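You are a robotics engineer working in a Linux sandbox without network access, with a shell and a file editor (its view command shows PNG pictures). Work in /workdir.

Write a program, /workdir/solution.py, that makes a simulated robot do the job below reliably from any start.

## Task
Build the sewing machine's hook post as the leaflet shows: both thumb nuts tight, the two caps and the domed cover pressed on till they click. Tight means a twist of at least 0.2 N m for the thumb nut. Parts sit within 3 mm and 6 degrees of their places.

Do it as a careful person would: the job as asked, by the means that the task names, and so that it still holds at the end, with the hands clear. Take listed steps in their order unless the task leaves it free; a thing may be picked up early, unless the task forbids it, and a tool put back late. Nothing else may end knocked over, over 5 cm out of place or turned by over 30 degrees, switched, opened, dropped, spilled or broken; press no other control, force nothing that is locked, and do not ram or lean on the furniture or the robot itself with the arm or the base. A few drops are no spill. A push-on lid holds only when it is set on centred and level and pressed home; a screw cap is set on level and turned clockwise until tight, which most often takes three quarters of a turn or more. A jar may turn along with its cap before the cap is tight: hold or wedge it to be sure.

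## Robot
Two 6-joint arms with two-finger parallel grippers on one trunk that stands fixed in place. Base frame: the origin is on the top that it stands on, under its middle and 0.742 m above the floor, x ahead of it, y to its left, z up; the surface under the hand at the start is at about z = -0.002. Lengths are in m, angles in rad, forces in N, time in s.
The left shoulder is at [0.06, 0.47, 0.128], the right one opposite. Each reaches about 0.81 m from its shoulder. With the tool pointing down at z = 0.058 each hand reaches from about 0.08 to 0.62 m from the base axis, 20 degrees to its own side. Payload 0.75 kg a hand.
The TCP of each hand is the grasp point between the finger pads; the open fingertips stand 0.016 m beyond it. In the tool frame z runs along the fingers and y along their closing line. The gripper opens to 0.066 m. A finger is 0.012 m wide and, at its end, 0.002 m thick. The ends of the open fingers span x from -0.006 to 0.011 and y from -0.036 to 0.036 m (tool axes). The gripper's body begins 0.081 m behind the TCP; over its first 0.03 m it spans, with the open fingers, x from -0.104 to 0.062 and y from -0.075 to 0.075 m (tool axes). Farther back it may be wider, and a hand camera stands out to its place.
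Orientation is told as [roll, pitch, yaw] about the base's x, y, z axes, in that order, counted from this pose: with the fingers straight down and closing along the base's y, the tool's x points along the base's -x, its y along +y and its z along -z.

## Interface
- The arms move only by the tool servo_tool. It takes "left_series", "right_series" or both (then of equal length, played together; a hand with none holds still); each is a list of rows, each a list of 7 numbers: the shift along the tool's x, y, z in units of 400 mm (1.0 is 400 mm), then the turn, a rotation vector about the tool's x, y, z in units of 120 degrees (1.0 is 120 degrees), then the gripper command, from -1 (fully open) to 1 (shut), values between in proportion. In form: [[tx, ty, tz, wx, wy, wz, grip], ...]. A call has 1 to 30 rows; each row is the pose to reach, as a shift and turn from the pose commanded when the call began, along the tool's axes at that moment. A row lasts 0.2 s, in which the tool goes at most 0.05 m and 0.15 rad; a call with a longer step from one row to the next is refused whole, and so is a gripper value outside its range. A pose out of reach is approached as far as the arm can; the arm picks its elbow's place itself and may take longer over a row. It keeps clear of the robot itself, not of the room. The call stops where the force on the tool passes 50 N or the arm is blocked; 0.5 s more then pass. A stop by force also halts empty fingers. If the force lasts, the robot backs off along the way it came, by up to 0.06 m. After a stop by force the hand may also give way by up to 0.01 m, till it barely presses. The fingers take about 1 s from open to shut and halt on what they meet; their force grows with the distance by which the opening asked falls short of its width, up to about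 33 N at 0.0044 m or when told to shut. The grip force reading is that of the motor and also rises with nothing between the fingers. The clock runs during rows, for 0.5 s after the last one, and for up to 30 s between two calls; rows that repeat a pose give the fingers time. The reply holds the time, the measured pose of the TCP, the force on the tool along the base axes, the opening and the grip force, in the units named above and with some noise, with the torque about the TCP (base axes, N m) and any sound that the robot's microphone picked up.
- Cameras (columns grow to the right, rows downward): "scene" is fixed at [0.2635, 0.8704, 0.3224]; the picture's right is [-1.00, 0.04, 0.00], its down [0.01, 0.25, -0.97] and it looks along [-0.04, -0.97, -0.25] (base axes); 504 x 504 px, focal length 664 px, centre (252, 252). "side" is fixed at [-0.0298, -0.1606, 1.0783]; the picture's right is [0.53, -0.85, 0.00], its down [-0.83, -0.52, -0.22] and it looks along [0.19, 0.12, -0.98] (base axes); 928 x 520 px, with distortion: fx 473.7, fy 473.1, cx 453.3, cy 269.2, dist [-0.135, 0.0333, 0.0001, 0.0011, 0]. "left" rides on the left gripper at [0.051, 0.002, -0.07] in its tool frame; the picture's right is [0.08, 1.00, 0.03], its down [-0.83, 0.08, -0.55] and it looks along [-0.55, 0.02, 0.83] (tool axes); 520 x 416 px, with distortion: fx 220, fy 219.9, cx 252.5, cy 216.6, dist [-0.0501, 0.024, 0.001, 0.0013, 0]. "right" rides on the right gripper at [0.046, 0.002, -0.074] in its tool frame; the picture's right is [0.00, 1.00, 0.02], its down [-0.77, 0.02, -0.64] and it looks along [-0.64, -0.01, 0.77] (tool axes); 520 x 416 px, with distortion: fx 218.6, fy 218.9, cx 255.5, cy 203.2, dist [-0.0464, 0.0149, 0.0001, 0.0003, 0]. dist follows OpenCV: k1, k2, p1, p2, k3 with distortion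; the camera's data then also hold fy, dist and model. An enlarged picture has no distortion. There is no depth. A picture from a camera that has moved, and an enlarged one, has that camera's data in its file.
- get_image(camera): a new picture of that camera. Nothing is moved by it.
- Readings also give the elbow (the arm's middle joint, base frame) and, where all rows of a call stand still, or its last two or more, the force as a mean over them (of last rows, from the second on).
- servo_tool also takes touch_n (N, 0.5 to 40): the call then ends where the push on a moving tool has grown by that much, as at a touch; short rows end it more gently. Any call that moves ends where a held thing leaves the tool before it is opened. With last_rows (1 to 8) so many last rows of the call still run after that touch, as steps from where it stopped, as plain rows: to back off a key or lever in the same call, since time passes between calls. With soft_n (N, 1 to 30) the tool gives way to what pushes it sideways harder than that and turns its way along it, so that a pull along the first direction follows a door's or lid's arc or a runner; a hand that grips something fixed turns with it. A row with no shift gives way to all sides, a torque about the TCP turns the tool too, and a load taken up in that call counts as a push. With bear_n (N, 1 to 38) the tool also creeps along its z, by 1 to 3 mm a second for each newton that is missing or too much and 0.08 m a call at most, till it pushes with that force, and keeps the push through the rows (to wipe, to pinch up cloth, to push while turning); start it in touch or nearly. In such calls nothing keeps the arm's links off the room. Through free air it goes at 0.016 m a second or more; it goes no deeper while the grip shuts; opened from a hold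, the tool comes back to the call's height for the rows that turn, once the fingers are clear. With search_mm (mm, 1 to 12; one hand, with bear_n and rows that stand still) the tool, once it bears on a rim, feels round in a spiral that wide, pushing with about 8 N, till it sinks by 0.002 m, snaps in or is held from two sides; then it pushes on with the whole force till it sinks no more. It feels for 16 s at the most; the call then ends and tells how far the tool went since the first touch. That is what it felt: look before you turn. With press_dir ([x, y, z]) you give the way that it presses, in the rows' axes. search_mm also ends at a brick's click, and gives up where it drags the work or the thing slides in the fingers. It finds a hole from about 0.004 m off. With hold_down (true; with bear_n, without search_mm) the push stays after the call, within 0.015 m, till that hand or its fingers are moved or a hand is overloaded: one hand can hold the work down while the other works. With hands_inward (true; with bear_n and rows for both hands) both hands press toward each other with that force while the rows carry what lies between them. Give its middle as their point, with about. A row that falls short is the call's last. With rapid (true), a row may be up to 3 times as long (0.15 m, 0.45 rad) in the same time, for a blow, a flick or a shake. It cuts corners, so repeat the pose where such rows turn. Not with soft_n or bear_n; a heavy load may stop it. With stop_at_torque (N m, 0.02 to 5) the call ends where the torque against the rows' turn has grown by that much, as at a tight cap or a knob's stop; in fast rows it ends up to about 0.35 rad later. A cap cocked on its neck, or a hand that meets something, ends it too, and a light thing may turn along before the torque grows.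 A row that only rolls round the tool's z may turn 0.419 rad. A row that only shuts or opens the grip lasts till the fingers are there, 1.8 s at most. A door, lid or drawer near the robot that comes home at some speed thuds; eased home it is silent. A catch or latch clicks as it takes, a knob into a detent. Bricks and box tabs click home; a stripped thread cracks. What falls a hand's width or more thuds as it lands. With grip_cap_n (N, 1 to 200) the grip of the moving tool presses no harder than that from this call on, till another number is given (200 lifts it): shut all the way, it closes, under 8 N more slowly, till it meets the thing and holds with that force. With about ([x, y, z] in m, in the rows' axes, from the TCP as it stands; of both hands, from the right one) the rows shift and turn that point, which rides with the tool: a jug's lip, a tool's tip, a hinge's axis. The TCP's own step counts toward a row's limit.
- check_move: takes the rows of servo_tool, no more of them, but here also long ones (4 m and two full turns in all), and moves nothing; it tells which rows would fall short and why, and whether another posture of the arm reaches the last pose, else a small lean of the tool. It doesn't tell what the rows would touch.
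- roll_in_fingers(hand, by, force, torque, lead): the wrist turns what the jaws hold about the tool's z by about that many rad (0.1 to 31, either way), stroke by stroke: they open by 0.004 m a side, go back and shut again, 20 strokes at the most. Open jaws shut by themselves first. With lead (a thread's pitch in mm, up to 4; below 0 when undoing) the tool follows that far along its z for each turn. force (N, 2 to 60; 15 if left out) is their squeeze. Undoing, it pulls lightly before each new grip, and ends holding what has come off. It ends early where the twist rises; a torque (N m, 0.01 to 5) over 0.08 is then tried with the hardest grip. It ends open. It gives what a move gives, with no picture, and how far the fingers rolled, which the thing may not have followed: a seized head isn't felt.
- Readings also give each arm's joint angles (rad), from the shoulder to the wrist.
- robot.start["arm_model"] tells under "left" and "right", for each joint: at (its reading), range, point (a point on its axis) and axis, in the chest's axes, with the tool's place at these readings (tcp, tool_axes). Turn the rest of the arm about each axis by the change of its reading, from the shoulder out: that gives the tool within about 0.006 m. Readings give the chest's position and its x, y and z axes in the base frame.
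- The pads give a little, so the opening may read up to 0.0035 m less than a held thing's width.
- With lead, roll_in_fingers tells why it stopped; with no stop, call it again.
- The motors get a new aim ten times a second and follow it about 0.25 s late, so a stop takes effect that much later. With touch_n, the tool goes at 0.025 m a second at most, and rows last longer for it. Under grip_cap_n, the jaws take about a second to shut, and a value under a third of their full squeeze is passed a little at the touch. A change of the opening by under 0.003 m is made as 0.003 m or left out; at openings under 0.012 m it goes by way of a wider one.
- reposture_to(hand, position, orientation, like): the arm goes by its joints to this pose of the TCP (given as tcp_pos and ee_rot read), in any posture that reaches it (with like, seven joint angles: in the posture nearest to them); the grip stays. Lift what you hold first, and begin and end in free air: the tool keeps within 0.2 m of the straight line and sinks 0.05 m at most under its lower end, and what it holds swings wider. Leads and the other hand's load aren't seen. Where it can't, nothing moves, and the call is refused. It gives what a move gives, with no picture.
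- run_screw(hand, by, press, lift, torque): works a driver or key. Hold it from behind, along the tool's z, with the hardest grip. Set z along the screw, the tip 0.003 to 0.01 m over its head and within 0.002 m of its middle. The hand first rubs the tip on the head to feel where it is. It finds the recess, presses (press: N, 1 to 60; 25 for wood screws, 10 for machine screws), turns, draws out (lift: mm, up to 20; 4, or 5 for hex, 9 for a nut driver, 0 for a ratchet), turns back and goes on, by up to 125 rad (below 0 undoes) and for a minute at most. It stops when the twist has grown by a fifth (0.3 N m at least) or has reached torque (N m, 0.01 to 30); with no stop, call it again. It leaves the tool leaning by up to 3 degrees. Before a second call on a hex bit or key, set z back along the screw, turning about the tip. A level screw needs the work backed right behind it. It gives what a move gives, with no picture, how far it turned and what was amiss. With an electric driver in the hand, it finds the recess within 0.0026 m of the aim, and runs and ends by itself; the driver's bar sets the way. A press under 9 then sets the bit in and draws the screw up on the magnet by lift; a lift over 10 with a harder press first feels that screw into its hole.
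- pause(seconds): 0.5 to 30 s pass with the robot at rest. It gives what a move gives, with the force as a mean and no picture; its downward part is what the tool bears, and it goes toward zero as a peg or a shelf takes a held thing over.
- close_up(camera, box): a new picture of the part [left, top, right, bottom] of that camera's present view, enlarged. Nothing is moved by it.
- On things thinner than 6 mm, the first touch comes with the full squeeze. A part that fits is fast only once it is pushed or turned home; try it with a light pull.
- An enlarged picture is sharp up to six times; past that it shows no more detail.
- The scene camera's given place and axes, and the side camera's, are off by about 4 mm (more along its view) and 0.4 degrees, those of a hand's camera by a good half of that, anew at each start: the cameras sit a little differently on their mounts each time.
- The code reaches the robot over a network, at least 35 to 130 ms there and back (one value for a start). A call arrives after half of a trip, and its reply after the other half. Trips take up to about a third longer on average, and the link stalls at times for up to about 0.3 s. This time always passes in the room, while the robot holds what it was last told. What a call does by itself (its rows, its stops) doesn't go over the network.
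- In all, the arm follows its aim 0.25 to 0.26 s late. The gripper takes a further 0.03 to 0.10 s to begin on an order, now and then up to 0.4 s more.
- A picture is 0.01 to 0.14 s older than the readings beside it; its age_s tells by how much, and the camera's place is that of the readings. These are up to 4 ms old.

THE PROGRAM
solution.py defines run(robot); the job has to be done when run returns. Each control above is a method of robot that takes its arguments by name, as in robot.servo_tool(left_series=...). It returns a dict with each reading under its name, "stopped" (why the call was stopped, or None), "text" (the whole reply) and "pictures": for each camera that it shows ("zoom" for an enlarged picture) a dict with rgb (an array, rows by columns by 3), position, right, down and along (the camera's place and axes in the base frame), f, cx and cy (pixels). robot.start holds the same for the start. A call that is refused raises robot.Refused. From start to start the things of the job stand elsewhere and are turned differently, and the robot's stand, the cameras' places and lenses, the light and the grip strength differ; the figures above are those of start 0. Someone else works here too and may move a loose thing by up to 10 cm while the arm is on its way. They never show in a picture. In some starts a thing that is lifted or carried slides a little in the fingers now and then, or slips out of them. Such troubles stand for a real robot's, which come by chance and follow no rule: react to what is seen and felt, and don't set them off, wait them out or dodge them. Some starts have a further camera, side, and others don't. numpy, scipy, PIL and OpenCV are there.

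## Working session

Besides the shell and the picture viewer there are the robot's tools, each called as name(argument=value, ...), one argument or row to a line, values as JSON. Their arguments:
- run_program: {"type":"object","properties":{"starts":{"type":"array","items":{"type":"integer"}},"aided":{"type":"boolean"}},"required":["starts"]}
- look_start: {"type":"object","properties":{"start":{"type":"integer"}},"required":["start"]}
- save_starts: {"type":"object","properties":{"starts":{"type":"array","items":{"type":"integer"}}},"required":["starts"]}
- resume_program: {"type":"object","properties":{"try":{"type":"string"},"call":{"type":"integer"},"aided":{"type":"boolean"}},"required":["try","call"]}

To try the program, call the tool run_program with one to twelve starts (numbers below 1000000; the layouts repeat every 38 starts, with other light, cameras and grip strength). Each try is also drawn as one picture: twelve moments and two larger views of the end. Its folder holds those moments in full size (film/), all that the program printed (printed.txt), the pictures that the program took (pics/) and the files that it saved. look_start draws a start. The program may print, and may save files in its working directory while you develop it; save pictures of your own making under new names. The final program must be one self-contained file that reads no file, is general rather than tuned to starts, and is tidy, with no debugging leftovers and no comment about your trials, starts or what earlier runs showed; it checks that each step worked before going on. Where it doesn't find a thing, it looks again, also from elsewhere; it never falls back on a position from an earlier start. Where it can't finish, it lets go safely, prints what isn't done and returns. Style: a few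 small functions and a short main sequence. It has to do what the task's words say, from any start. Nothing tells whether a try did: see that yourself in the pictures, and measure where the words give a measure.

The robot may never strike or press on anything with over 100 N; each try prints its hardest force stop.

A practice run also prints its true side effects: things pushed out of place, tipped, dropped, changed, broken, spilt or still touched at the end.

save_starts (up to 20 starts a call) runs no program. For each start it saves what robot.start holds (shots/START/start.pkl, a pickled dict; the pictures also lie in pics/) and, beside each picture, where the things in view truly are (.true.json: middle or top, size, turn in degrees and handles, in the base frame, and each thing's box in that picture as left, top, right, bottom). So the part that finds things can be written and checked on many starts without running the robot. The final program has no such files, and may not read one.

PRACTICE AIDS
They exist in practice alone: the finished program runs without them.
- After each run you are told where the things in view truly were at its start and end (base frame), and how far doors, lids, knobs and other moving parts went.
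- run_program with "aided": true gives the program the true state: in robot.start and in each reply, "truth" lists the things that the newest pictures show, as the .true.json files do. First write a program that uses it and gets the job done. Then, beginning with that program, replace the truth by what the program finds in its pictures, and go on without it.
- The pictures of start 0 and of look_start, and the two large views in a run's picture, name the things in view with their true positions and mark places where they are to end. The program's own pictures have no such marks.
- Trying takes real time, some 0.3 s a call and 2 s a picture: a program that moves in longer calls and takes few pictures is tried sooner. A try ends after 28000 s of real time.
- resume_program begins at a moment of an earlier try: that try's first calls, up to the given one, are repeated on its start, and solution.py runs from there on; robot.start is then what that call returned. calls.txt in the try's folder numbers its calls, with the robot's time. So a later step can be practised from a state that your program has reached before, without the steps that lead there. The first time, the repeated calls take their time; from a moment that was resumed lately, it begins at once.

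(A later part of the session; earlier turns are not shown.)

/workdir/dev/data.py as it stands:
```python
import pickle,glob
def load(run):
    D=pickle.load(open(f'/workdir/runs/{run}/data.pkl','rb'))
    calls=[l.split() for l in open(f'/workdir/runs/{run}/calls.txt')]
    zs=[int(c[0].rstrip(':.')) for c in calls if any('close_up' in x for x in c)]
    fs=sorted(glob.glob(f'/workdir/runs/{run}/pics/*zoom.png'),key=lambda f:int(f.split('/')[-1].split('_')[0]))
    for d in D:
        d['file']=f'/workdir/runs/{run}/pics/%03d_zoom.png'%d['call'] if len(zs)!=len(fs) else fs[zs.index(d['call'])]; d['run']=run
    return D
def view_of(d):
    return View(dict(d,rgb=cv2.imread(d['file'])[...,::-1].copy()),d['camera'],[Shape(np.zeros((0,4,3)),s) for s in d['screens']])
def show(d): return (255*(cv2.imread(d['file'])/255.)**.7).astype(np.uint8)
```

run_program(
  starts=[22,28,31,34,35,36,37,18,25,29],
  aided=true,
)

```text
start 22: the program ran to its end; ended at 1930 s after 1134 calls; force stops 1, the hardest at 50 N; side effects: none; picture: runs/034_start22/film.png
truly, at the start (base frame, m): flanged bush middle [0.281, -0.241, 0.012], turned 119.0 degrees; short feed shaft middle [0.459, 0.279, 0.076], turned 176.0 degrees; flanged bush middle [0.291, 0.543, 0.012], turned -133.0 degrees; long hook shaft middle [0.476, 0.362, 0.086], turned -156.0 degrees; post column middle [0.467, -0.225, 0.059], turned 106.0 degrees; head plate middle [0.318, 0.311, 0.014], turned 95.0 degrees; ball bearing middle [0.198, -0.265, 0.002], turned 58.0 degrees; rotary hook middle [0.254, 0.265, 0.012], turned -2.0 degrees; green bobbin middle [0.467, 0.1, 0.004], turned -124.0 degrees; feed wheel middle [0.233, -0.075, 0.018], turned 148.0 degrees; thumb nut middle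 [0.263, 0.083, 0.011], turned 102.0 degrees; thumb nut middle [0.185, 0.364, 0.011], turned -162.0 degrees; bobbin cap middle [0.262, 0.195, 0.003], turned -37.0 degrees; needle plate cap middle [0.188, -0.213, 0.006], turned -95.0 degrees; domed cover middle [0.348, -0.096, 0.02], turned 47.0 degrees; slotted block middle [0.234, -0.074, 0.005], turned -32.0 degrees
truly, at the end (base frame, m): post column middle [0.363, 0.113, 0.088], turned 90.0 degrees; head plate middle [0.364, 0.112, 0.159], turned -90.0 degrees; feed wheel middle [0.365, 0.136, 0.177], turned -89.0 degrees; thumb nut middle [0.363, 0.027, 0.049], turned 40.0 degrees; thumb nut middle [0.363, 0.201, 0.049], turned 173.0 degrees; needle plate cap middle [0.364, 0.136, 0.183], turned -89.0 degrees; domed cover middle [0.364, 0.092, 0.188], turned 106.0 degrees; shaft block middle [0.463, 0.322, 0.014], turned -103.0 degrees
the nut is not where it was

start 28: the program ran to its end; ended at 1920 s after 1089 calls; force stops 0; side effects: none; picture: runs/034_start28/film.png
truly, at the start (base frame, m): flanged bush middle [0.304, 0.253, 0.013], turned -130.0 degrees; short feed shaft middle [0.214, -0.376, 0.07], turned -90.0 degrees; flanged bush middle [0.483, 0.118, 0.013], turned 165.0 degrees; long hook shaft middle [0.245, -0.445, 0.078], turned 62.0 degrees; post column middle [0.469, 0.279, 0.054], turned 87.0 degrees; head plate middle [0.392, -0.135, 0.014], turned 160.0 degrees; ball bearing middle [0.283, 0.064, 0.003], turned 137.0 degrees; rotary hook middle [0.444, 0.083, 0.013], turned 85.0 degrees; green bobbin middle [0.135, -0.089, 0.005], turned 96.0 degrees; feed wheel middle [0.396, 0.226, 0.018], turned 86.0 degrees; thumb nut middle [0.207, 0.087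, 0.012], turned -75.0 degrees; thumb nut middle [0.278, 0.021, 0.012], turned -156.0 degrees; bobbin cap middle [0.196, -0.053, 0.004], turned -54.0 degrees; needle plate cap middle [0.298, 0.185, 0.007], turned 74.0 degrees; domed cover middle [0.439, -0.245, 0.019], turned -110.0 degrees; slotted block middle [0.397, 0.226, 0.006], turned -94.0 degrees
truly, at the end (base frame, m): flanged bush middle [0.373, 0.057, 0.022], turned -42.0 degrees; flanged bush middle [0.368, 0.022, 0.022], turned 123.0 degrees; post column middle [0.371, 0.039, 0.08], turned 82.0 degrees; head plate middle [0.371, 0.039, 0.143], turned -97.0 degrees; ball bearing middle [0.368, 0.022, 0.147], turned 80.0 degrees; rotary hook middle [0.368, 0.022, 0.163], turned 131.0 degrees; feed wheel middle [0.374, 0.06, 0.159], turned 83.0 degrees; thumb nut middle [0.38, 0.116, 0.046], turned 151.0 degrees; thumb nut middle [0.36, -0.037, 0.046], turned 71.0 degrees; needle plate cap middle [0.373, 0.06, 0.164], turned 83.0 degrees; domed cover middle [0.368, 0.021, 0.169], turned -83.0 degrees; shaft block middle [0.227, -0.415, 0.014], turned 114.0 degrees; slotted block middle [0.398, 0.228, 0.006], turned -94.0 degrees

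start 31: the program ran to its end; ended at 2263 s after 1247 calls; force stops 0; side effects: none; picture: runs/034_start31/film.png
truly, at the start (base frame, m): flanged bush middle [0.143, 0.214, 0.007], turned -145.0 degrees; short feed shaft middle [0.467, -0.166, 0.072], turned 162.0 degrees; flanged bush middle [0.227, 0.187, 0.007], turned 147.0 degrees; long hook shaft middle [0.476, -0.251, 0.082], turned 106.0 degrees; post column middle [0.402, 0.364, 0.055], turned 105.0 degrees; head plate middle [0.334, -0.264, 0.009], turned -71.0 degrees; ball bearing middle [0.54, -0.267, -0.003], turned 66.0 degrees; rotary hook middle [0.298, -0.174, 0.007], turned 127.0 degrees; green bobbin middle [0.251, -0.077, -0.001], turned -50.0 degrees; feed wheel middle [0.149, -0.221, 0.013], turned -82.0 degrees; thumb nut middle [0.047, -0.251, 0.006], turned 124.0 degrees; thumb nut middle [0.241, 0.429, 0.006], turned 7.0 degrees; bobbin cap middle [0.404, 0.067, -0.002], turned -88.0 degrees; needle plate cap middle [0.378, -0.134, 0.001], turned 81.0 degrees; domed cover middle [0.294, 0.282, 0.015], turned -81.0 degrees; leaflet middle [0.601, 0.078, 0.133], turned -84.0 degrees
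truly, at the end (base frame, m): short feed shaft middle [0.322, 0.068, 0.08], turned 176.0 degrees; post column middle [0.324, 0.046, 0.085], turned 96.0 degrees; head plate middle [0.324, 0.047, 0.156], turned -84.0 degrees; rotary hook middle [0.326, 0.027, 0.179], turned 73.0 degrees; green bobbin middle [0.326, 0.027, 0.182], turned -84.0 degrees; feed wheel middle [0.321, 0.07, 0.174], turned -84.0 degrees; thumb nut middle [0.333, -0.04, 0.045], turned 49.0 degrees; thumb nut middle [0.314, 0.135, 0.045], turned -139.0 degrees; bobbin cap middle [0.326, 0.027, 0.194], turned -45.0 degrees; needle plate cap middle [0.321, 0.07, 0.18], turned 96.0 degrees; domed cover middle [0.326, 0.027, 0.186], turned 80.0 degrees; slotted block middle [0.147, -0.225, 0.0], turned 99.0 degrees; shaft block middle [0.469, -0.21, 0.009], turned 97.0 degrees

start 34: the program ran to its end; ended at 2206 s after 1287 calls; force stops 0; side effects: none; picture: runs/034_start34/film.png
truly, at the start (base frame, m): flanged bush middle [0.184, -0.112, 0.007], turned 165.0 degrees; short feed shaft middle [0.395, 0.217, 0.065], turned -80.0 degrees; flanged bush middle [0.437, -0.076, 0.007], turned 36.0 degrees; long hook shaft middle [0.402, 0.293, 0.074], turned 102.0 degrees; post column middle [0.356, -0.382, 0.049], turned -52.0 degrees; head plate middle [0.197, -0.286, 0.009], turned 53.0 degrees; ball bearing middle [0.376, -0.495, -0.002], turned 126.0 degrees; rotary hook middle [0.267, 0.266, 0.007], turned -125.0 degrees; green bobbin middle [0.266, -0.134, -0.001], turned 111.0 degrees; feed wheel middle [0.438, 0.077, 0.012], turned -43.0 degrees; thumb nut middle [0.156, 0.287, 0.006], turned 7.0 degrees; thumb nut middle [0.208, 0.099, 0.006], turned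 87.0 degrees; bobbin cap middle [0.197, -0.039, -0.001], turned 164.0 degrees; needle plate cap middle [0.077, 0.259, 0.001], turned -108.0 degrees; domed cover middle [0.261, 0.155, 0.014], turned -97.0 degrees; slotted block middle [0.436, 0.076, 0.001], turned 137.0 degrees
truly, at the end (base frame, m): post column middle [0.344, -0.057, 0.076], turned 94.0 degrees; head plate middle [0.344, -0.057, 0.139], turned -87.0 degrees; rotary hook middle [0.345, -0.074, 0.16], turned -71.0 degrees; feed wheel middle [0.342, -0.036, 0.155], turned 93.0 degrees; thumb nut middle [0.34, 0.022, 0.04], turned -108.0 degrees; thumb nut middle [0.35, -0.134, 0.04], turned -141.0 degrees; needle plate cap middle [0.343, -0.036, 0.16], turned 94.0 degrees; domed cover middle [0.345, -0.075, 0.165], turned 78.0 degrees; shaft block middle [0.394, 0.256, 0.009], turned -93.0 degrees
the nut is not where it was

start 35: the program ran to its end; ended at 2422 s after 1423 calls; force stops 1, the hardest at 50 N; side effects: none; picture: runs/034_start35/film.png
truly, at the start (base frame, m): flanged bush middle [0.153, -0.015, 0.009], turned 128.0 degrees; short feed shaft middle [0.444, 0.175, 0.069], turned -57.0 degrees; flanged bush middle [0.179, 0.355, 0.009], turned -31.0 degrees; long hook shaft middle [0.408, 0.246, 0.079], turned 91.0 degrees; post column middle [0.345, -0.499, 0.053], turned 27.0 degrees; head plate middle [0.433, 0.028, 0.011], turned 105.0 degrees; ball bearing middle [0.059, -0.304, -0.001], turned -62.0 degrees; rotary hook middle [0.197, -0.292, 0.009], turned -68.0 degrees; green bobbin middle [0.175, 0.069, 0.001], turned -43.0 degrees; feed wheel middle [0.326, 0.181, 0.015], turned 100.0 degrees; thumb nut middle [0.234, 0.119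, 0.008], turned 73.0 degrees; thumb nut middle [0.24, 0.239, 0.008], turned -138.0 degrees; bobbin cap middle [0.24, -0.092, 0.0], turned 10.0 degrees; needle plate cap middle [0.418, -0.15, 0.003], turned -88.0 degrees; domed cover middle [0.326, -0.209, 0.017], turned 112.0 degrees; slotted block middle [0.327, 0.181, 0.003], turned -80.0 degrees
truly, at the end (base frame, m): post column middle [0.333, -0.02, 0.081], turned 89.0 degrees; head plate middle [0.333, -0.02, 0.147], turned -91.0 degrees; feed wheel middle [0.334, 0.002, 0.164], turned -92.0 degrees; thumb nut middle [0.331, -0.101, 0.044], turned -1.0 degrees; thumb nut middle [0.336, 0.062, 0.044], turned -163.0 degrees; needle plate cap middle [0.333, 0.001, 0.169], turned -92.0 degrees; domed cover middle [0.332, -0.039, 0.174], turned -20.0 degrees; slotted block middle [0.324, 0.186, 0.003], turned -80.0 degrees; shaft block middle [0.423, 0.212, 0.011], turned -62.0 degrees
the dome has slipped out of the fingers

start 36: the program ran to its end; ended at 2131 s after 1218 calls; force stops 0; side effects: none; picture: runs/034_start36/film.png
truly, at the start (base frame, m): flanged bush middle [0.379, 0.297, 0.003], turned 48.0 degrees; short feed shaft middle [0.276, -0.412, 0.059], turned -80.0 degrees; flanged bush middle [0.266, 0.325, 0.003], turned 160.0 degrees; long hook shaft middle [0.295, -0.34, 0.068], turned -81.0 degrees; post column middle [0.442, 0.168, 0.044], turned 75.0 degrees; head plate middle [0.156, -0.328, 0.004], turned -114.0 degrees; ball bearing middle [0.347, -0.241, -0.007], turned -49.0 degrees; rotary hook middle [0.396, -0.049, 0.003], turned 80.0 degrees; green bobbin middle [0.089, -0.009, -0.005], turned 36.0 degrees; feed wheel middle [0.368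, -0.129, 0.008], turned 62.0 degrees; thumb nut middle [0.194, 0.063, 0.002], turned -83.0 degrees; thumb nut middle [0.505, 0.201, 0.002], turned 45.0 degrees; bobbin cap middle [0.218, -0.018, -0.006], turned 143.0 degrees; needle plate cap middle [0.446, 0.005, -0.003], turned 60.0 degrees; domed cover middle [0.114, -0.197, 0.01], turned -77.0 degrees; slotted block middle [0.37, -0.13, -0.003], turned -116.0 degrees
truly, at the end (base frame, m): flanged bush middle [0.288, -0.102, 0.012], turned 93.0 degrees; flanged bush middle [0.296, -0.068, 0.012], turned 21.0 degrees; post column middle [0.292, -0.086, 0.07], turned 77.0 degrees; head plate middle [0.292, -0.085, 0.132], turned -103.0 degrees; ball bearing middle [0.288, -0.102, 0.136], turned -119.0 degrees; rotary hook middle [0.288, -0.102, 0.152], turned 15.0 degrees; feed wheel middle [0.296, -0.065, 0.148], turned 77.0 degrees; thumb nut middle [0.275, -0.16, 0.035], turned -9.0 degrees; thumb nut middle [0.309, -0.01, 0.035], turned 56.0 degrees; bobbin cap middle [0.288, -0.102, 0.165], turned -163.0 degrees; needle plate cap middle [0.297, -0.065, 0.153], turned 77.0 degrees; domed cover middle [0.288, -0.103, 0.158], turned -58.0 degrees; shaft block middle [0.281, -0.378, 0.004], turned -105.0 degrees

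start 37: the program ran to its end; ended at 2015 s after 1474 calls; force stops 0; side effects: none; picture: runs/034_start37/film.png
truly, at the start (base frame, m): flanged bush middle [0.449, 0.262, 0.006], turned 112.0 degrees; short feed shaft middle [0.465, -0.391, 0.068], turned 174.0 degrees; flanged bush middle [0.222, 0.351, 0.006], turned -170.0 degrees; long hook shaft middle [0.407, -0.332, 0.078], turned -55.0 degrees; post column middle [0.439, 0.107, 0.051], turned -87.0 degrees; head plate middle [0.226, -0.188, 0.008], turned -156.0 degrees; ball bearing middle [0.604, -0.229, -0.004], turned 101.0 degrees; rotary hook middle [0.208, 0.07, 0.006], turned -101.0 degrees; green bobbin middle [0.087, 0.222, -0.002], turned -109.0 degrees; feed wheel middle [0.317, 0.215, 0.011], turned 114.0 degrees; thumb nut middle [0.326, 0.366, 0.005], turned 109.0 degrees; thumb nut middle [0.215, -0.359, 0.005], turned -134.0 degrees; bobbin cap middle [0.453, -0.032, -0.003], turned 155.0 degrees; needle plate cap middle [0.192, -0.121, 0.0], turned 11.0 degrees; domed cover middle [0.24, -0.071, 0.014], turned -58.0 degrees; slotted block middle [0.318, 0.216, -0.001], turned -66.0 degrees
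truly, at the end (base frame, m): long hook shaft middle [0.335, -0.052, 0.085], turned -44.0 degrees; post column middle [0.332, -0.033, 0.08], turned -81.0 degrees; head plate middle [0.331, -0.033, 0.148], turned -81.0 degrees; ball bearing middle [0.604, -0.229, -0.004], turned 101.0 degrees; rotary hook middle [0.208, 0.07, 0.006], turned -101.0 degrees; green bobbin middle [0.087, 0.222, -0.002], turned -109.0 degrees; feed wheel middle [0.317, 0.215, 0.011], turned 114.0 degrees; thumb nut middle [0.318, 0.05, 0.042], turned 100.0 degrees; thumb nut middle [0.345, -0.116, 0.042], turned -152.0 degrees; bobbin cap middle [0.453, -0.032, -0.003], turned 155.0 degrees; needle plate cap middle [0.192, -0.121, 0.0], turned 11.0 degrees; domed cover middle [0.24, -0.071, 0.014], turned -58.0 degrees; shaft block middle [0.433, -0.362, 0.008], turned -47.0 degrees; slotted block middle [0.318, 0.216, -0.001], turned -66.0 degrees
the bearing seems to lie where no hand can take it
the bearing is not where it was
not found: bearing
the bearing could not be fitted; not done: bearing, hook, bobbin, bobbin cap, wheel, needle cap, dome

start 18: the program ran to its end; ended at 2206 s after 1429 calls; force stops 0; side effects: none; picture: runs/034_start18/film.png
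truly, at the start (base frame, m): flanged bush middle [0.273, 0.22, 0.007], turned 75.0 degrees; short feed shaft middle [0.358, 0.393, 0.067], turned -51.0 degrees; flanged bush middle [0.117, 0.285, 0.007], turned 34.0 degrees; long hook shaft middle [0.356, 0.313, 0.077], turned -101.0 degrees; post column middle [0.294, -0.285, 0.051], turned -64.0 degrees; head plate middle [0.134, -0.019, 0.008], turned -158.0 degrees; ball bearing middle [0.126, -0.115, -0.003], turned -93.0 degrees; rotary hook middle [0.127, 0.089, 0.007], turned 168.0 degrees; green bobbin middle [0.359, 0.16, -0.001], turned -38.0 degrees; feed wheel middle [0.206, 0.235, 0.012], turned 99.0 degrees; thumb nut middle [0.054, 0.178, 0.006], turned 31.0 degrees; thumb nut middle [0.024, 0.338, 0.006], turned 64.0 degrees; bobbin cap middle [0.161, -0.292, -0.002], turned -14.0 degrees; needle plate cap middle [0.35, 0.076, 0.0], turned -143.0 degrees; domed cover middle [0.166, -0.175, 0.014], turned -36.0 degrees; shaft block middle [0.357, 0.353, 0.008], turned -91.0 degrees
truly, at the end (base frame, m): post column middle [0.256, 0.037, 0.079], turned -86.0 degrees; head plate middle [0.257, 0.037, 0.145], turned -86.0 degrees; green bobbin middle [0.257, 0.018, 0.17], turned 3.0 degrees; feed wheel middle [0.254, 0.059, 0.163], turned -86.0 degrees; thumb nut middle [0.262, -0.045, 0.042], turned -90.0 degrees; thumb nut middle [0.251, 0.119, 0.042], turned -121.0 degrees; needle plate cap middle [0.255, 0.059, 0.168], turned 93.0 degrees; domed cover middle [0.258, 0.018, 0.173], turned -71.0 degrees; shaft block middle [0.355, 0.354, 0.008], turned -93.0 degrees; slotted block middle [0.205, 0.24, 0.0], turned -81.0 degrees
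the bush has slipped out of the fingers
the nut is not where it was

start 25: the program ran to its end; ended at 1972 s after 1133 calls; force stops 1, the hardest at 51 N; side effects: none; picture: runs/034_start25/film.png
truly, at the start (base frame, m): flanged bush middle [0.283, 0.227, 0.011], turned 63.0 degrees; short feed shaft middle [0.385, 0.166, 0.071], turned 52.0 degrees; flanged bush middle [0.452, 0.252, 0.011], turned -106.0 degrees; long hook shaft middle [0.376, 0.245, 0.08], turned -129.0 degrees; post column middle [0.675, -0.333, 0.055], turned 48.0 degrees; head plate middle [0.459, -0.077, 0.013], turned 91.0 degrees; ball bearing middle [0.331, 0.096, 0.001], turned 82.0 degrees; rotary hook middle [0.206, -0.307, 0.011], turned 83.0 degrees; green bobbin middle [0.432, -0.202, 0.003], turned 90.0 degrees; feed wheel middle [0.421, 0.06, 0.016], turned 72.0 degrees; thumb nut middle [0.215, 0.285, 0.01], turned -78.0 degrees; thumb nut middle [0.483, 0.322, 0.01], turned 92.0 degrees; bobbin cap middle [0.296, -0.22, 0.002], turned -93.0 degrees; needle plate cap middle [0.224, 0.102, 0.005], turned 51.0 degrees; domed cover middle [0.32, -0.375, 0.018], turned 141.0 degrees; shaft block middle [0.38, 0.205, 0.013], turned -83.0 degrees
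truly, at the end (base frame, m): flanged bush middle [0.35, -0.078, 0.021], turned -27.0 degrees; short feed shaft middle [0.344, -0.041, 0.078], turned -17.0 degrees; flanged bush middle [0.344, -0.041, 0.021], turned -100.0 degrees; long hook shaft middle [0.351, -0.078, 0.087], turned 143.0 degrees; post column middle [0.347, -0.06, 0.082], turned 100.0 degrees; head plate middle [0.347, -0.059, 0.148], turned -80.0 degrees; ball bearing middle [0.351, -0.078, 0.153], turned 131.0 degrees; feed wheel middle [0.344, -0.038, 0.165], turned -79.0 degrees; thumb nut middle [0.361, -0.14, 0.046], turned 21.0 degrees; thumb nut middle [0.333, 0.02, 0.046], turned 20.0 degrees; needle plate cap middle [0.343, -0.038, 0.17], turned 100.0 degrees; domed cover middle [0.351, -0.078, 0.175], turned -80.0 degrees; shaft block middle [0.376, 0.21, 0.013], turned -83.0 degrees

start 29: the program ran to its end; ended at 1988 s after 1113 calls; force stops 1, the hardest at 50 N; side effects: none; picture: runs/034_start29/film.png
truly, at the start (base frame, m): flanged bush middle [0.085, 0.268, 0.004], turned -117.0 degrees; short feed shaft middle [0.365, -0.283, 0.063], turned 118.0 degrees; flanged bush middle [0.232, 0.288, 0.004], turned -114.0 degrees; long hook shaft middle [0.288, -0.273, 0.072], turned 144.0 degrees; post column middle [0.319, 0.363, 0.047], turned -83.0 degrees; head plate middle [0.419, 0.223, 0.005], turned 107.0 degrees; ball bearing middle [0.21, -0.035, -0.006], turned -75.0 degrees; rotary hook middle [0.073, 0.113, 0.004], turned 27.0 degrees; green bobbin middle [0.202, -0.409, -0.004], turned 147.0 degrees; feed wheel middle [0.307, -0.134, 0.009], turned 24.0 degrees; thumb nut middle [0.289, 0.202, 0.003], turned 68.0 degrees; thumb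 nut middle [0.109, -0.176, 0.003], turned 22.0 degrees; bobbin cap middle [0.207, -0.13, -0.005], turned -80.0 degrees; needle plate cap middle [0.188, 0.048, -0.002], turned 177.0 degrees; domed cover middle [0.401, 0.109, 0.011], turned 60.0 degrees; leaflet middle [0.578, 0.078, 0.117], turned -86.0 degrees
truly, at the end (base frame, m): flanged bush middle [0.297, 0.016, 0.014], turned 114.0 degrees; post column middle [0.296, 0.034, 0.074], turned -87.0 degrees; head plate middle [0.296, 0.034, 0.138], turned -87.0 degrees; feed wheel middle [0.295, 0.056, 0.155], turned -87.0 degrees; thumb nut middle [0.292, 0.114, 0.038], turned -104.0 degrees; thumb nut middle [0.3, -0.045, 0.038], turned 47.0 degrees; needle plate cap middle [0.295, 0.056, 0.16], turned 93.0 degrees; domed cover middle [0.297, 0.016, 0.165], turned 93.0 degrees; shaft block middle [0.322, -0.281, 0.005], turned 172.0 degrees
```

```bash
cd /workdir && dev/vf 034 | cut -c1-420
```

```text
034_start18 last step 14 snaps [11, 13, 14] other [] nuts [('21', '3', '-0.1019'), ('21', '3', '-0.1666')] ['1@247 the bush has slipped out of the fingers ', '5@597 the nut is not where it was ']
034_start22 last step 14 snaps [11, 13, 14] other [] nuts [('23', '3', '0.0101'), ('23', '3', '-0.4115')] ['6@563 the nut is not where it was ']
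034_start25 last step 14 snaps [11, 13, 14] other [] nuts [('20', '3', '-0.3332'), ('17', '3', '-0.2047')] []
034_start28 last step 14 snaps [11, 13, 14] other [] nuts [('20', '3', '-0.1678'), ('24', '3', '-0.1518')] []
034_start29 last step 14 snaps [11, 13, 14] other [] nuts [('24', '3', '-0.2671'), ('24', '3', '-0.2042')] []
034_start31 last step 14 snaps [11, 13, 14] other [] nuts [('19', '3', '-0.2332'), ('24', '3', '-0.1497')] []
034_start34 last step 14 snaps [11, 13, 14] other [] nuts [('28', '0', '0.1852'), ('21', '0', '0.1476')] ['5@489 the nut is not where it was ']
034_start35 last step 14 snaps [11, 13, 14] other [] nuts [('27', '0', '0.07707'), ('27', '3', '0.001073')] ['14@1319 the dome has slipped out of the fingers ']
034_start36 last step 14 snaps [11, 13, 14] other [] nuts [('36', '0', '0.09845'), ('25', '0', '0.1648')] []
034_start37 last step 8 snaps [] other [] nuts [('28', '3', '-0.2988'), ('28', '3', '-0.08899')] ['8@870 the bearing seems to lie where no hand ca', '8@1153 the bearing is not where it was ', '8@1464 not found: bearing ']
```

```bash
cd /workdir && wc -l dev/src/*.py dev/m_main.py && cat dev/off.py dev/ed.py
```

```text
   92 dev/src/a_head.py
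  126 dev/src/b_shape.py
   64 dev/src/c_parts.py
  178 dev/src/d_vision.py
   78 dev/src/dbg.py
  234 dev/src/e_arm.py
  255 dev/src/f_bench.py
  218 dev/src/h_survey.py
  160 dev/src/j_plan.py
  258 dev/src/k_work.py
  143 dev/m_main.py
 1806 total
"""offline: exec this; bench=state(run,k)"""
import glob,sys
for f in ['a_head','dbg']+[p.split('/')[-1][:-3] for p in sorted(glob.glob('/workdir/dev/src/[b-y]_*.py'))]: exec(compile(open(f'/workdir/dev/src/{f}.py').read(),f,'exec'))
exec(open('/workdir/dev/data.py').read()); sys.path.insert(0,'/workdir/dev')
from montage import montage
np.set_printoptions(precision=2,suppress=True,linewidth=200); DBG.f=sys.stdout; DBG.pic=lambda *a,**k:0
class Fake:
    def __init__(s,n): s.start=pickle.load(open(f'/workdir/shots/{n%38}/start.pkl','rb'))
def state(run,k): return load_state(Fake(int(run.split('start')[1])),glob.glob(f'/workdir/runs/{run}/state_{k:02d}_*.pkl')[0])[0]
def sub(f,a,b,n=1):
    f=f if '/' in f else '/workdir/dev/src/'+f+'.py'
    s=open(f).read(); assert s.count(a)==n,(f,a,s.count(a)); open(f,'w').write(s.replace(a,b))
def fun(f,name,new):
    """replace a top-level def/class (or an indented def when name starts with spaces) by new text"""
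    import re
    f=f if '/' in f else '/workdir/dev/src/'+f+'.py'
    s=open(f).read(); ind=name[:len(name)-len(name.lstrip())]
    m=re.search(r'^%s(def|class) %s\b.*?\n(?=\n+%s\S|\n*\Z)'%(ind,name.strip(),' {0,%d}'%len(ind)),s,re.S|re.M); assert m,name
    open(f,'w').write(s[:m.start()]+new.strip('\n')+'\n'+s[m.end():])
```

```bash
cd /workdir && cat dev/src/j_plan.py dev/m_main.py
```

```text
# ---------------------------------------------------------------- choosing grasps

LEANS = np.arange(-90, 91, 15) * DEG
PAD, TIP = np.array([[3, 0, 12], [3, 0, 16]]) * MM
PRESS_SPAN, FIRM, TIGHT = 15 * MM, 30, 0.2


@dataclass
class Hold:
    """Where the fingers take a part (mm): across what width, how far down, how deep, and how they are turned."""
    width: float
    lowest: float
    depth: float = 4
    turn: tuple = UPRIGHT
    awkward: float = 0

    def grips(self, scale):
        """Hand poses in the part's frame, leaning about the closing line."""
        for lean in LEANS:
            height = self.lowest * scale + self.depth * np.cos(lean) + 5 * abs(np.sin(lean))
            yield (pose(turn=np.array(self.turn) * DEG) @ pose(Z * height * MM, turns(Y, lean) @ DOWN)
                   @ pose(np.array([-3, 0, self.depth - 16]) * MM))


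def alike(count, middle=None):
    """The turns that leave a part as it is; with a middle height, it may also be turned over."""
    over = [] if middle is None else [pose(2 * middle * MM * Z, X * np.pi)]
    return np.array([pose(turn=Z * 2 * np.pi * k / count) @ flip for flip in [np.eye(4), *over] for k in range(count)])


HANDLING = {
    "bush": (alike(24), [Hold(23, 20), Hold(16, -12, 4, OVERTURNED, 1)]),
    "long shaft": (alike(24), [Hold(10, 132, 10), Hold(10, 80, 3, awkward=2)]),
    "short shaft": (alike(24), [Hold(10, 114, 10), Hold(10, 70, 3, awkward=2)]),
    "column": (alike(2), [Hold(42, 92, 12)]),
    "nut": (alike(24), [Hold(27, 11, 8), Hold(18, -10, 4, OVERTURNED, 1)]),
    "head plate": (alike(1), [Hold(42, 8), Hold(42, 8, turn=(0, 0, 180))]),
    "bearing": (alike(24), [Hold(22, 2)]),
    "hook": (alike(24), [Hold(32, 4, 6)]),
    "bobbin": (alike(24), [Hold(25, 5)]),
    "bobbin cap": (alike(24), [Hold(27, 2)]),
    "wheel": (alike(24, 0), [Hold(6, 1, turn=ON_SIDE), Hold(26, -1.5, awkward=2)]),
    "needle cap": (alike(2), [Hold(36, 3, 5), Hold(26, 3, 5, turn=(0, 0, 90))]),
    "dome": (alike(24), [Hold(41.6, 21, 9), Hold(41.6, -25, 9, OVERTURNED, 1)]),
}


@dataclass
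class Place:
    """Where a part rests, how far it must rise to come free, and how far it may drop into it."""
    pose: np.ndarray
    rise: float = 25 * MM
    drop: float = 0.0
    gate: float = 0.0
    push: float = 3.0
    host: Thing = None


HOVER = 20 * MM


def is_blocked(eyes, targets, obstacles):
    """Whether something stands in each line of sight, other than right at its target."""
    line = np.linspace(eyes, targets, 16)[:11]
    return np.min([shape.distance(line.reshape(-1, 3), 0.01).reshape(11, -1) for shape in obstacles], (0, 1)) < 3 * MM


def effort(bench, arm, thing, place, grips, width):
    """How awkward each grip is at a place, for each way round of the part; infinite where it cannot be done."""
    hands = place.pose @ HANDLING[thing.name][0][:, None] @ grips
    joints = arm.solve(np.array([raised(hands, h) for h in np.linspace(place.drop, place.rise + HOVER, 3)]))
    ease = arm.ease(joints).min(0) - np.maximum(abs(np.diff(joints, axis=0)).max((0, -1)) - 0.6, 0)
    fair, result = (ease > 0) & (hands[..., 2, 2] < 0.1), np.full(ease.shape, np.inf)
    if fair.any():
        hands, joints = hands[fair], joints[:, fair]
        obstacles, eyes, pads = bench.obstacles(None, [thing]), carry(hands, arm.mount[:3, 3]), carry(hands, PAD)
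        room, sight = gaps(arm, joints, obstacles, width + 10 * MM).min(0), unit(eyes - pads)
        from_trunk = clearance(arm, joints - arm.error(joints), [NO_GO]).min(0)
        cost = (np.exp(-ease[fair] / 0.15) + 1.5 * (1 + hands[:, 2, 2]) + np.exp(-room[:, 12:] / (4 * MM)).sum(1) / 1.5
                + 3 * np.exp(-from_trunk / (12 * MM)) + 0.5 * np.exp((sight[:, 2] - 1) / 0.04)
                + 3 * np.exp((arm.limits[0, 2] - joints[0, :, 2]) / 0.3))
        for target in pads, replace(thing, pose=place.pose).middle:
            cost += 0.8 * is_blocked(eyes, target, obstacles)
        for letdown in bench.letdowns:
            cost += 2 * np.exp(-norm((hands - letdown) * [1, 1, 1, 10], axis=(1, 2)) ** 2)
        result[fair] = np.where(room.min(1) > 0.2 * MM, cost, np.inf)
    return result


def plan(bench, thing, goal):
    """The arm, its pose and the width with which to take a thing, and the place to bring it to next."""
    ways, holds = HANDLING[thing.name]
    choices = [(arm, np.array(list(hold.grips(bench.scale))), hold.width * MM * bench.scale)
               for arm in bench.arms for hold in holds]

    def efforts(place):
        return np.array([effort(bench, arm, thing, place, *rest) for arm, *rest in choices])

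    first = efforts(Place(thing.pose, thing.rise)) + [[[hold.awkward]] for hold in holds * 2]
    places, table, onward = [goal], np.array([efforts(goal).min(1)]), np.zeros(1)
    if (first.min(1) + table).min() > 4:
        places += free_places(bench, thing)
        table = np.array([efforts(place).min(1) + (place.host is None) * (1 - abs(place.pose[2, 2])) for place in places])
        hops, onward = (table[:, None] + table).min((2, 3)) + 1, np.r_[0, [np.inf] * (len(places) - 1)]
        for _ in range(3):
            onward = np.minimum(onward, (hops + onward).min(1))
    total = first.min(1) + table + onward[:, None, None]
    where, choice, lean = np.unravel_index(total.argmin(), total.shape)
    DBG.log('plan', thing.name, total.min(), 'via', where, choices[choice][0].side, choice, 'lean', LEANS[lean] / DEG)  #D
    if np.isinf(total.min()):
        bench.mirages.append(replace(thing))
        raise Lost(thing, "seems to lie where no hand can take it")
    arm, grips, width = choices[choice]
    return arm, thing.pose @ ways[first[choice, :, lean].argmin()] @ grips[lean], width, places[where]


def free_places(bench, thing):
    """Places on the bare table where a thing can be put down and taken anew."""
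    others, poses = bench.obstacles(None, [thing])[1:], []
    spots = np.array([(x, y, bench.level + 8 * MM) for x in np.arange(0.1, 0.5, 0.02) for y in np.arange(-0.3, 0.31, 0.02)])
    room = np.min([shape.distance(spots, 0.12) for shape in others], axis=0) - 0.1 * abs(spots[:, 1])
    for _ in range(3):
        spot = spots[room.argmax()]
        room[norm(spots - spot, axis=1) < 0.12] = -1
        poses += [pose(spot * [1, 1, 0]) @ rest for tilt in RESTS[thing.name] for rest in rests(bench, thing.name, tilt, count=10)]
    outline = thing.shape.balls()[:, :3]
    return [Place(p) for p in poses if min(other.distance(carry(p, outline), 1.0).min() for other in others) > 12 * MM]


def plan_stroke(bench, nut, place):
    """The arm, and its poses, for the longest easy clockwise swing around a nut."""
    grips, options = np.array(list(HANDLING["nut"][1][0].grips(bench.scale))), []
    hands = place.pose @ alike(24)[:, None] @ grips
    for arm in bench.arms:
        costs, joints = effort(bench, arm, nut, Place(place.pose, 10 * MM), grips, 35 * MM), arm.solve(hands)
        for first, count, lean in itertools.product(range(24), range(3, 11), range(len(grips))):
            run = (first - np.arange(count)) % 24, lean
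            if abs(np.diff(joints[run], axis=0)).max() < 0.6:
                options.append((costs[run].max() + 40 / count, arm, hands[run]))
    cost, arm, hands = min(options, key=lambda option: option[0])
    DBG.log('stroke', cost, arm.side, len(hands), np.degrees(np.arccos(-hands[0, 2, 2])))  #D
    if np.isinf(cost):
        raise Trouble("no hand can turn the nut")
    return arm, hands


def plan_press(bench, thing, place):
    """The arm, its pose with the fingertips on top of a part, and the point between the tips that bears on it."""
    top, span = pose(thing.shape.corners[:, 2].max() * Z, Z * np.pi / 2), PRESS_SPAN * bench.scale
    tips = TIP + np.outer(np.sign(LEANS[3:10].round(3)), -6 * MM * X)
    grips = np.array([top @ pose(turn=turns(Y, lean) @ DOWN) @ pose(-tip) for lean, tip in zip(LEANS[3:10], tips)])
    costs = np.array([effort(bench, arm, thing, Place(place.pose, 15 * MM), grips, span - 8 * MM) for arm in bench.arms])
    costs += 2.5 * abs(LEANS[3:10])
    if np.isinf(costs.min()):
        raise Trouble(f"no hand can press the {thing.name}")
    side, way, lean = np.unravel_index(costs.argmin(), costs.shape)
    DBG.log('plan press', costs.min(), side, LEANS[3 + lean] / DEG)  #D
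    return bench.arms[side], place.pose @ HANDLING[thing.name][0][way] @ grips[lean], tips[lean]


# ---------------------------------------------------------------- the job

@dataclass
class Step:
    """A step of the leaflet: a part, what bears it, its place on the plate (mm), and how it goes in."""
    name: str
    host: str
    x: float
    z: float
    gate: float
    drop: float = 0
    rise: float = 0
    push: float = 8
    fasten: object = None

    def seat(self, bench):
        return bench.origin @ pose(np.array([self.x, 0, self.z]) * MM * bench.scale, Y * np.pi / 2 * (self.name == "wheel"))

    def place(self, bench):
        size, seat = MM * bench.scale, self.seat(bench)
        host = nearest(bench.built, self.host, seat)
        return Place(host.pose @ inv(host.seat) @ seat, max(self.gate, self.rise) * size, self.drop * size,
                     self.gate * size, self.push, host)


STEPS = [
    Step("bush", "plate", 19, 11, gate=18, drop=2),
    Step("bush", "plate", -19, 11, gate=18, drop=2),
    Step("long shaft", "bush", 19, 14, gate=24),
    Step("short shaft", "bush", -19, 14, gate=24),
    Step("column", "plate", 0, 29, gate=20, rise=140),
    Step("nut", "plate", 82, 35.5, gate=14, drop=9.5, fasten=tighten),
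    Step("nut", "plate", -82, 35.5, gate=14, drop=9.5, fasten=tighten),
    Step("head plate", "column", 0, 138, gate=30.5),
    Step("bearing", "head plate", 19, 154, gate=16, drop=14, push=12, fasten=press_home),
    Step("hook", "bearing", 19, 161.5, gate=7),
    Step("bobbin", "hook", 19, 172.5, gate=16, drop=4.5, push=0),
    Step("bobbin cap", "hook", 19, 183.5, gate=5, drop=1.5, push=14, fasten=press_home),
    Step("wheel", "head plate", -22, 170, gate=11, drop=4),
    Step("needle cap", "head plate", -22, 170.4, gate=13, drop=1.5, push=FIRM, fasten=press_home),
    Step("dome", "head plate", 19, 154, gate=38.5, drop=2, push=FIRM, fasten=press_home),
]


def nearest(things, name, seat):
    return min((t for t in things if t.name == name), key=lambda t: norm((t.pose - seat)[:3, 3]))


def fetch(bench, thing, goal):
    """Bring a thing into its place, by way of the table if no one grip will do."""
    for _ in range(5):
        arm, grip, width, place = plan(bench, thing, goal)
        bench.letdowns.append(grip)
        take(bench, arm, thing, grip, width)
        put(bench, arm, place)
        bench.letdowns.pop()
        if place is goal:
            return
    raise Trouble(f"the {thing.name} cannot be brought to its place")


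def install(bench, step):
    """Set a part in its place, check it and make it fast."""
    thing, place = nearest(bench.loose, step.name, step.seat(bench)), step.place(bench)
    if not (thing.stuck or bench.clicked):
        fetch(bench, thing, place)
        place = step.place(bench)
        if not (bench.clicked or is_down(bench, thing, place, 2.5 * MM + (place.drop + MM if step.fasten else 0))):
            raise Trouble(f"the {step.name} is not seated")
        thing.stuck = step.name in ("nut", "bearing")
    if step.fasten and not bench.clicked:
        step.fasten(bench, thing, place)
    thing.pose, thing.seat = step.place(bench).pose, step.seat(bench)
    bench.loose.remove(thing)
    bench.built.append(thing)


def put_aside(bench, arm):
    """Draw what the hand holds straight up out of the work, and put it down on the table."""
    rise_clear(arm, bench.obstacles(arm, [arm.load]), arm.opening)
    places = [replace(place, drop=3 * MM) for place in free_places(bench, arm.load)] + [Place(arm.load.pose, arm.load.rise)]
    put(bench, arm, min(places, key=lambda p: effort(bench, arm, arm.load, p, inv(arm.grasp)[None], arm.opening).min()))


def free_hands(bench):
    for arm in bench.arms:
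        try:
            if arm.load and not arm.clicked:
                put_aside(bench, arm)
        finally:
            if arm.jaws < WIDE:
                let_go(bench, arm)


def persist(bench, step):
    """Work at a step until it is done, looking anew for a part that has gone astray."""
    for arm in bench.arms:
        arm.clicked = False
    for _ in range(6):
        try:
            free_hands(bench)
            survey(bench)
            return install(bench, step)
        except Trouble as trouble:
            print(trouble)
            DBG.log('TROUBLE', trouble, traceback.format_exc().split('\n')[-6:-3]); DBG.shot('trouble', bench.origin[:3, 3], 1.5); DBG.where(step.name)  #D
            if bench.unseen:
                break
    raise Trouble(f"the {step.name} could not be fitted")


def prepare(bench):
    if RESUME: return  #D
    calibrate(bench)
    names = [step.name for step in STEPS] + ["shaft block", "wheel block"]
    bench.loose = [Thing(name, bench.shape(name), bench.origin, astray=True) for name in names]
    survey(bench)


def withdraw(bench):
    """Leave the bench with both hands empty and clear."""
    for action in free_hands, take_turn:
        try:
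            action(bench)
        except Trouble as trouble:
            print(trouble)


def run(robot):
    robot = DBG.wrap(robot)  #D
    bench, steps = Bench(robot), list(STEPS)
    if RESUME: bench, first = load_state(robot, RESUME); steps = steps[first:]  #D
    try:
        prepare(bench)
        while steps:
            save_state(bench, len(STEPS) - len(steps))  #D
            persist(bench, steps[0])
            steps.pop(0)
    except Trouble as trouble:
        print(f"{trouble}; not done:", ", ".join(step.name for step in steps))
    except Exception: print(traceback.format_exc()[-500:]); DBG.log(traceback.format_exc())  #D
    withdraw(bench)
    DBG.dump()  #D
```

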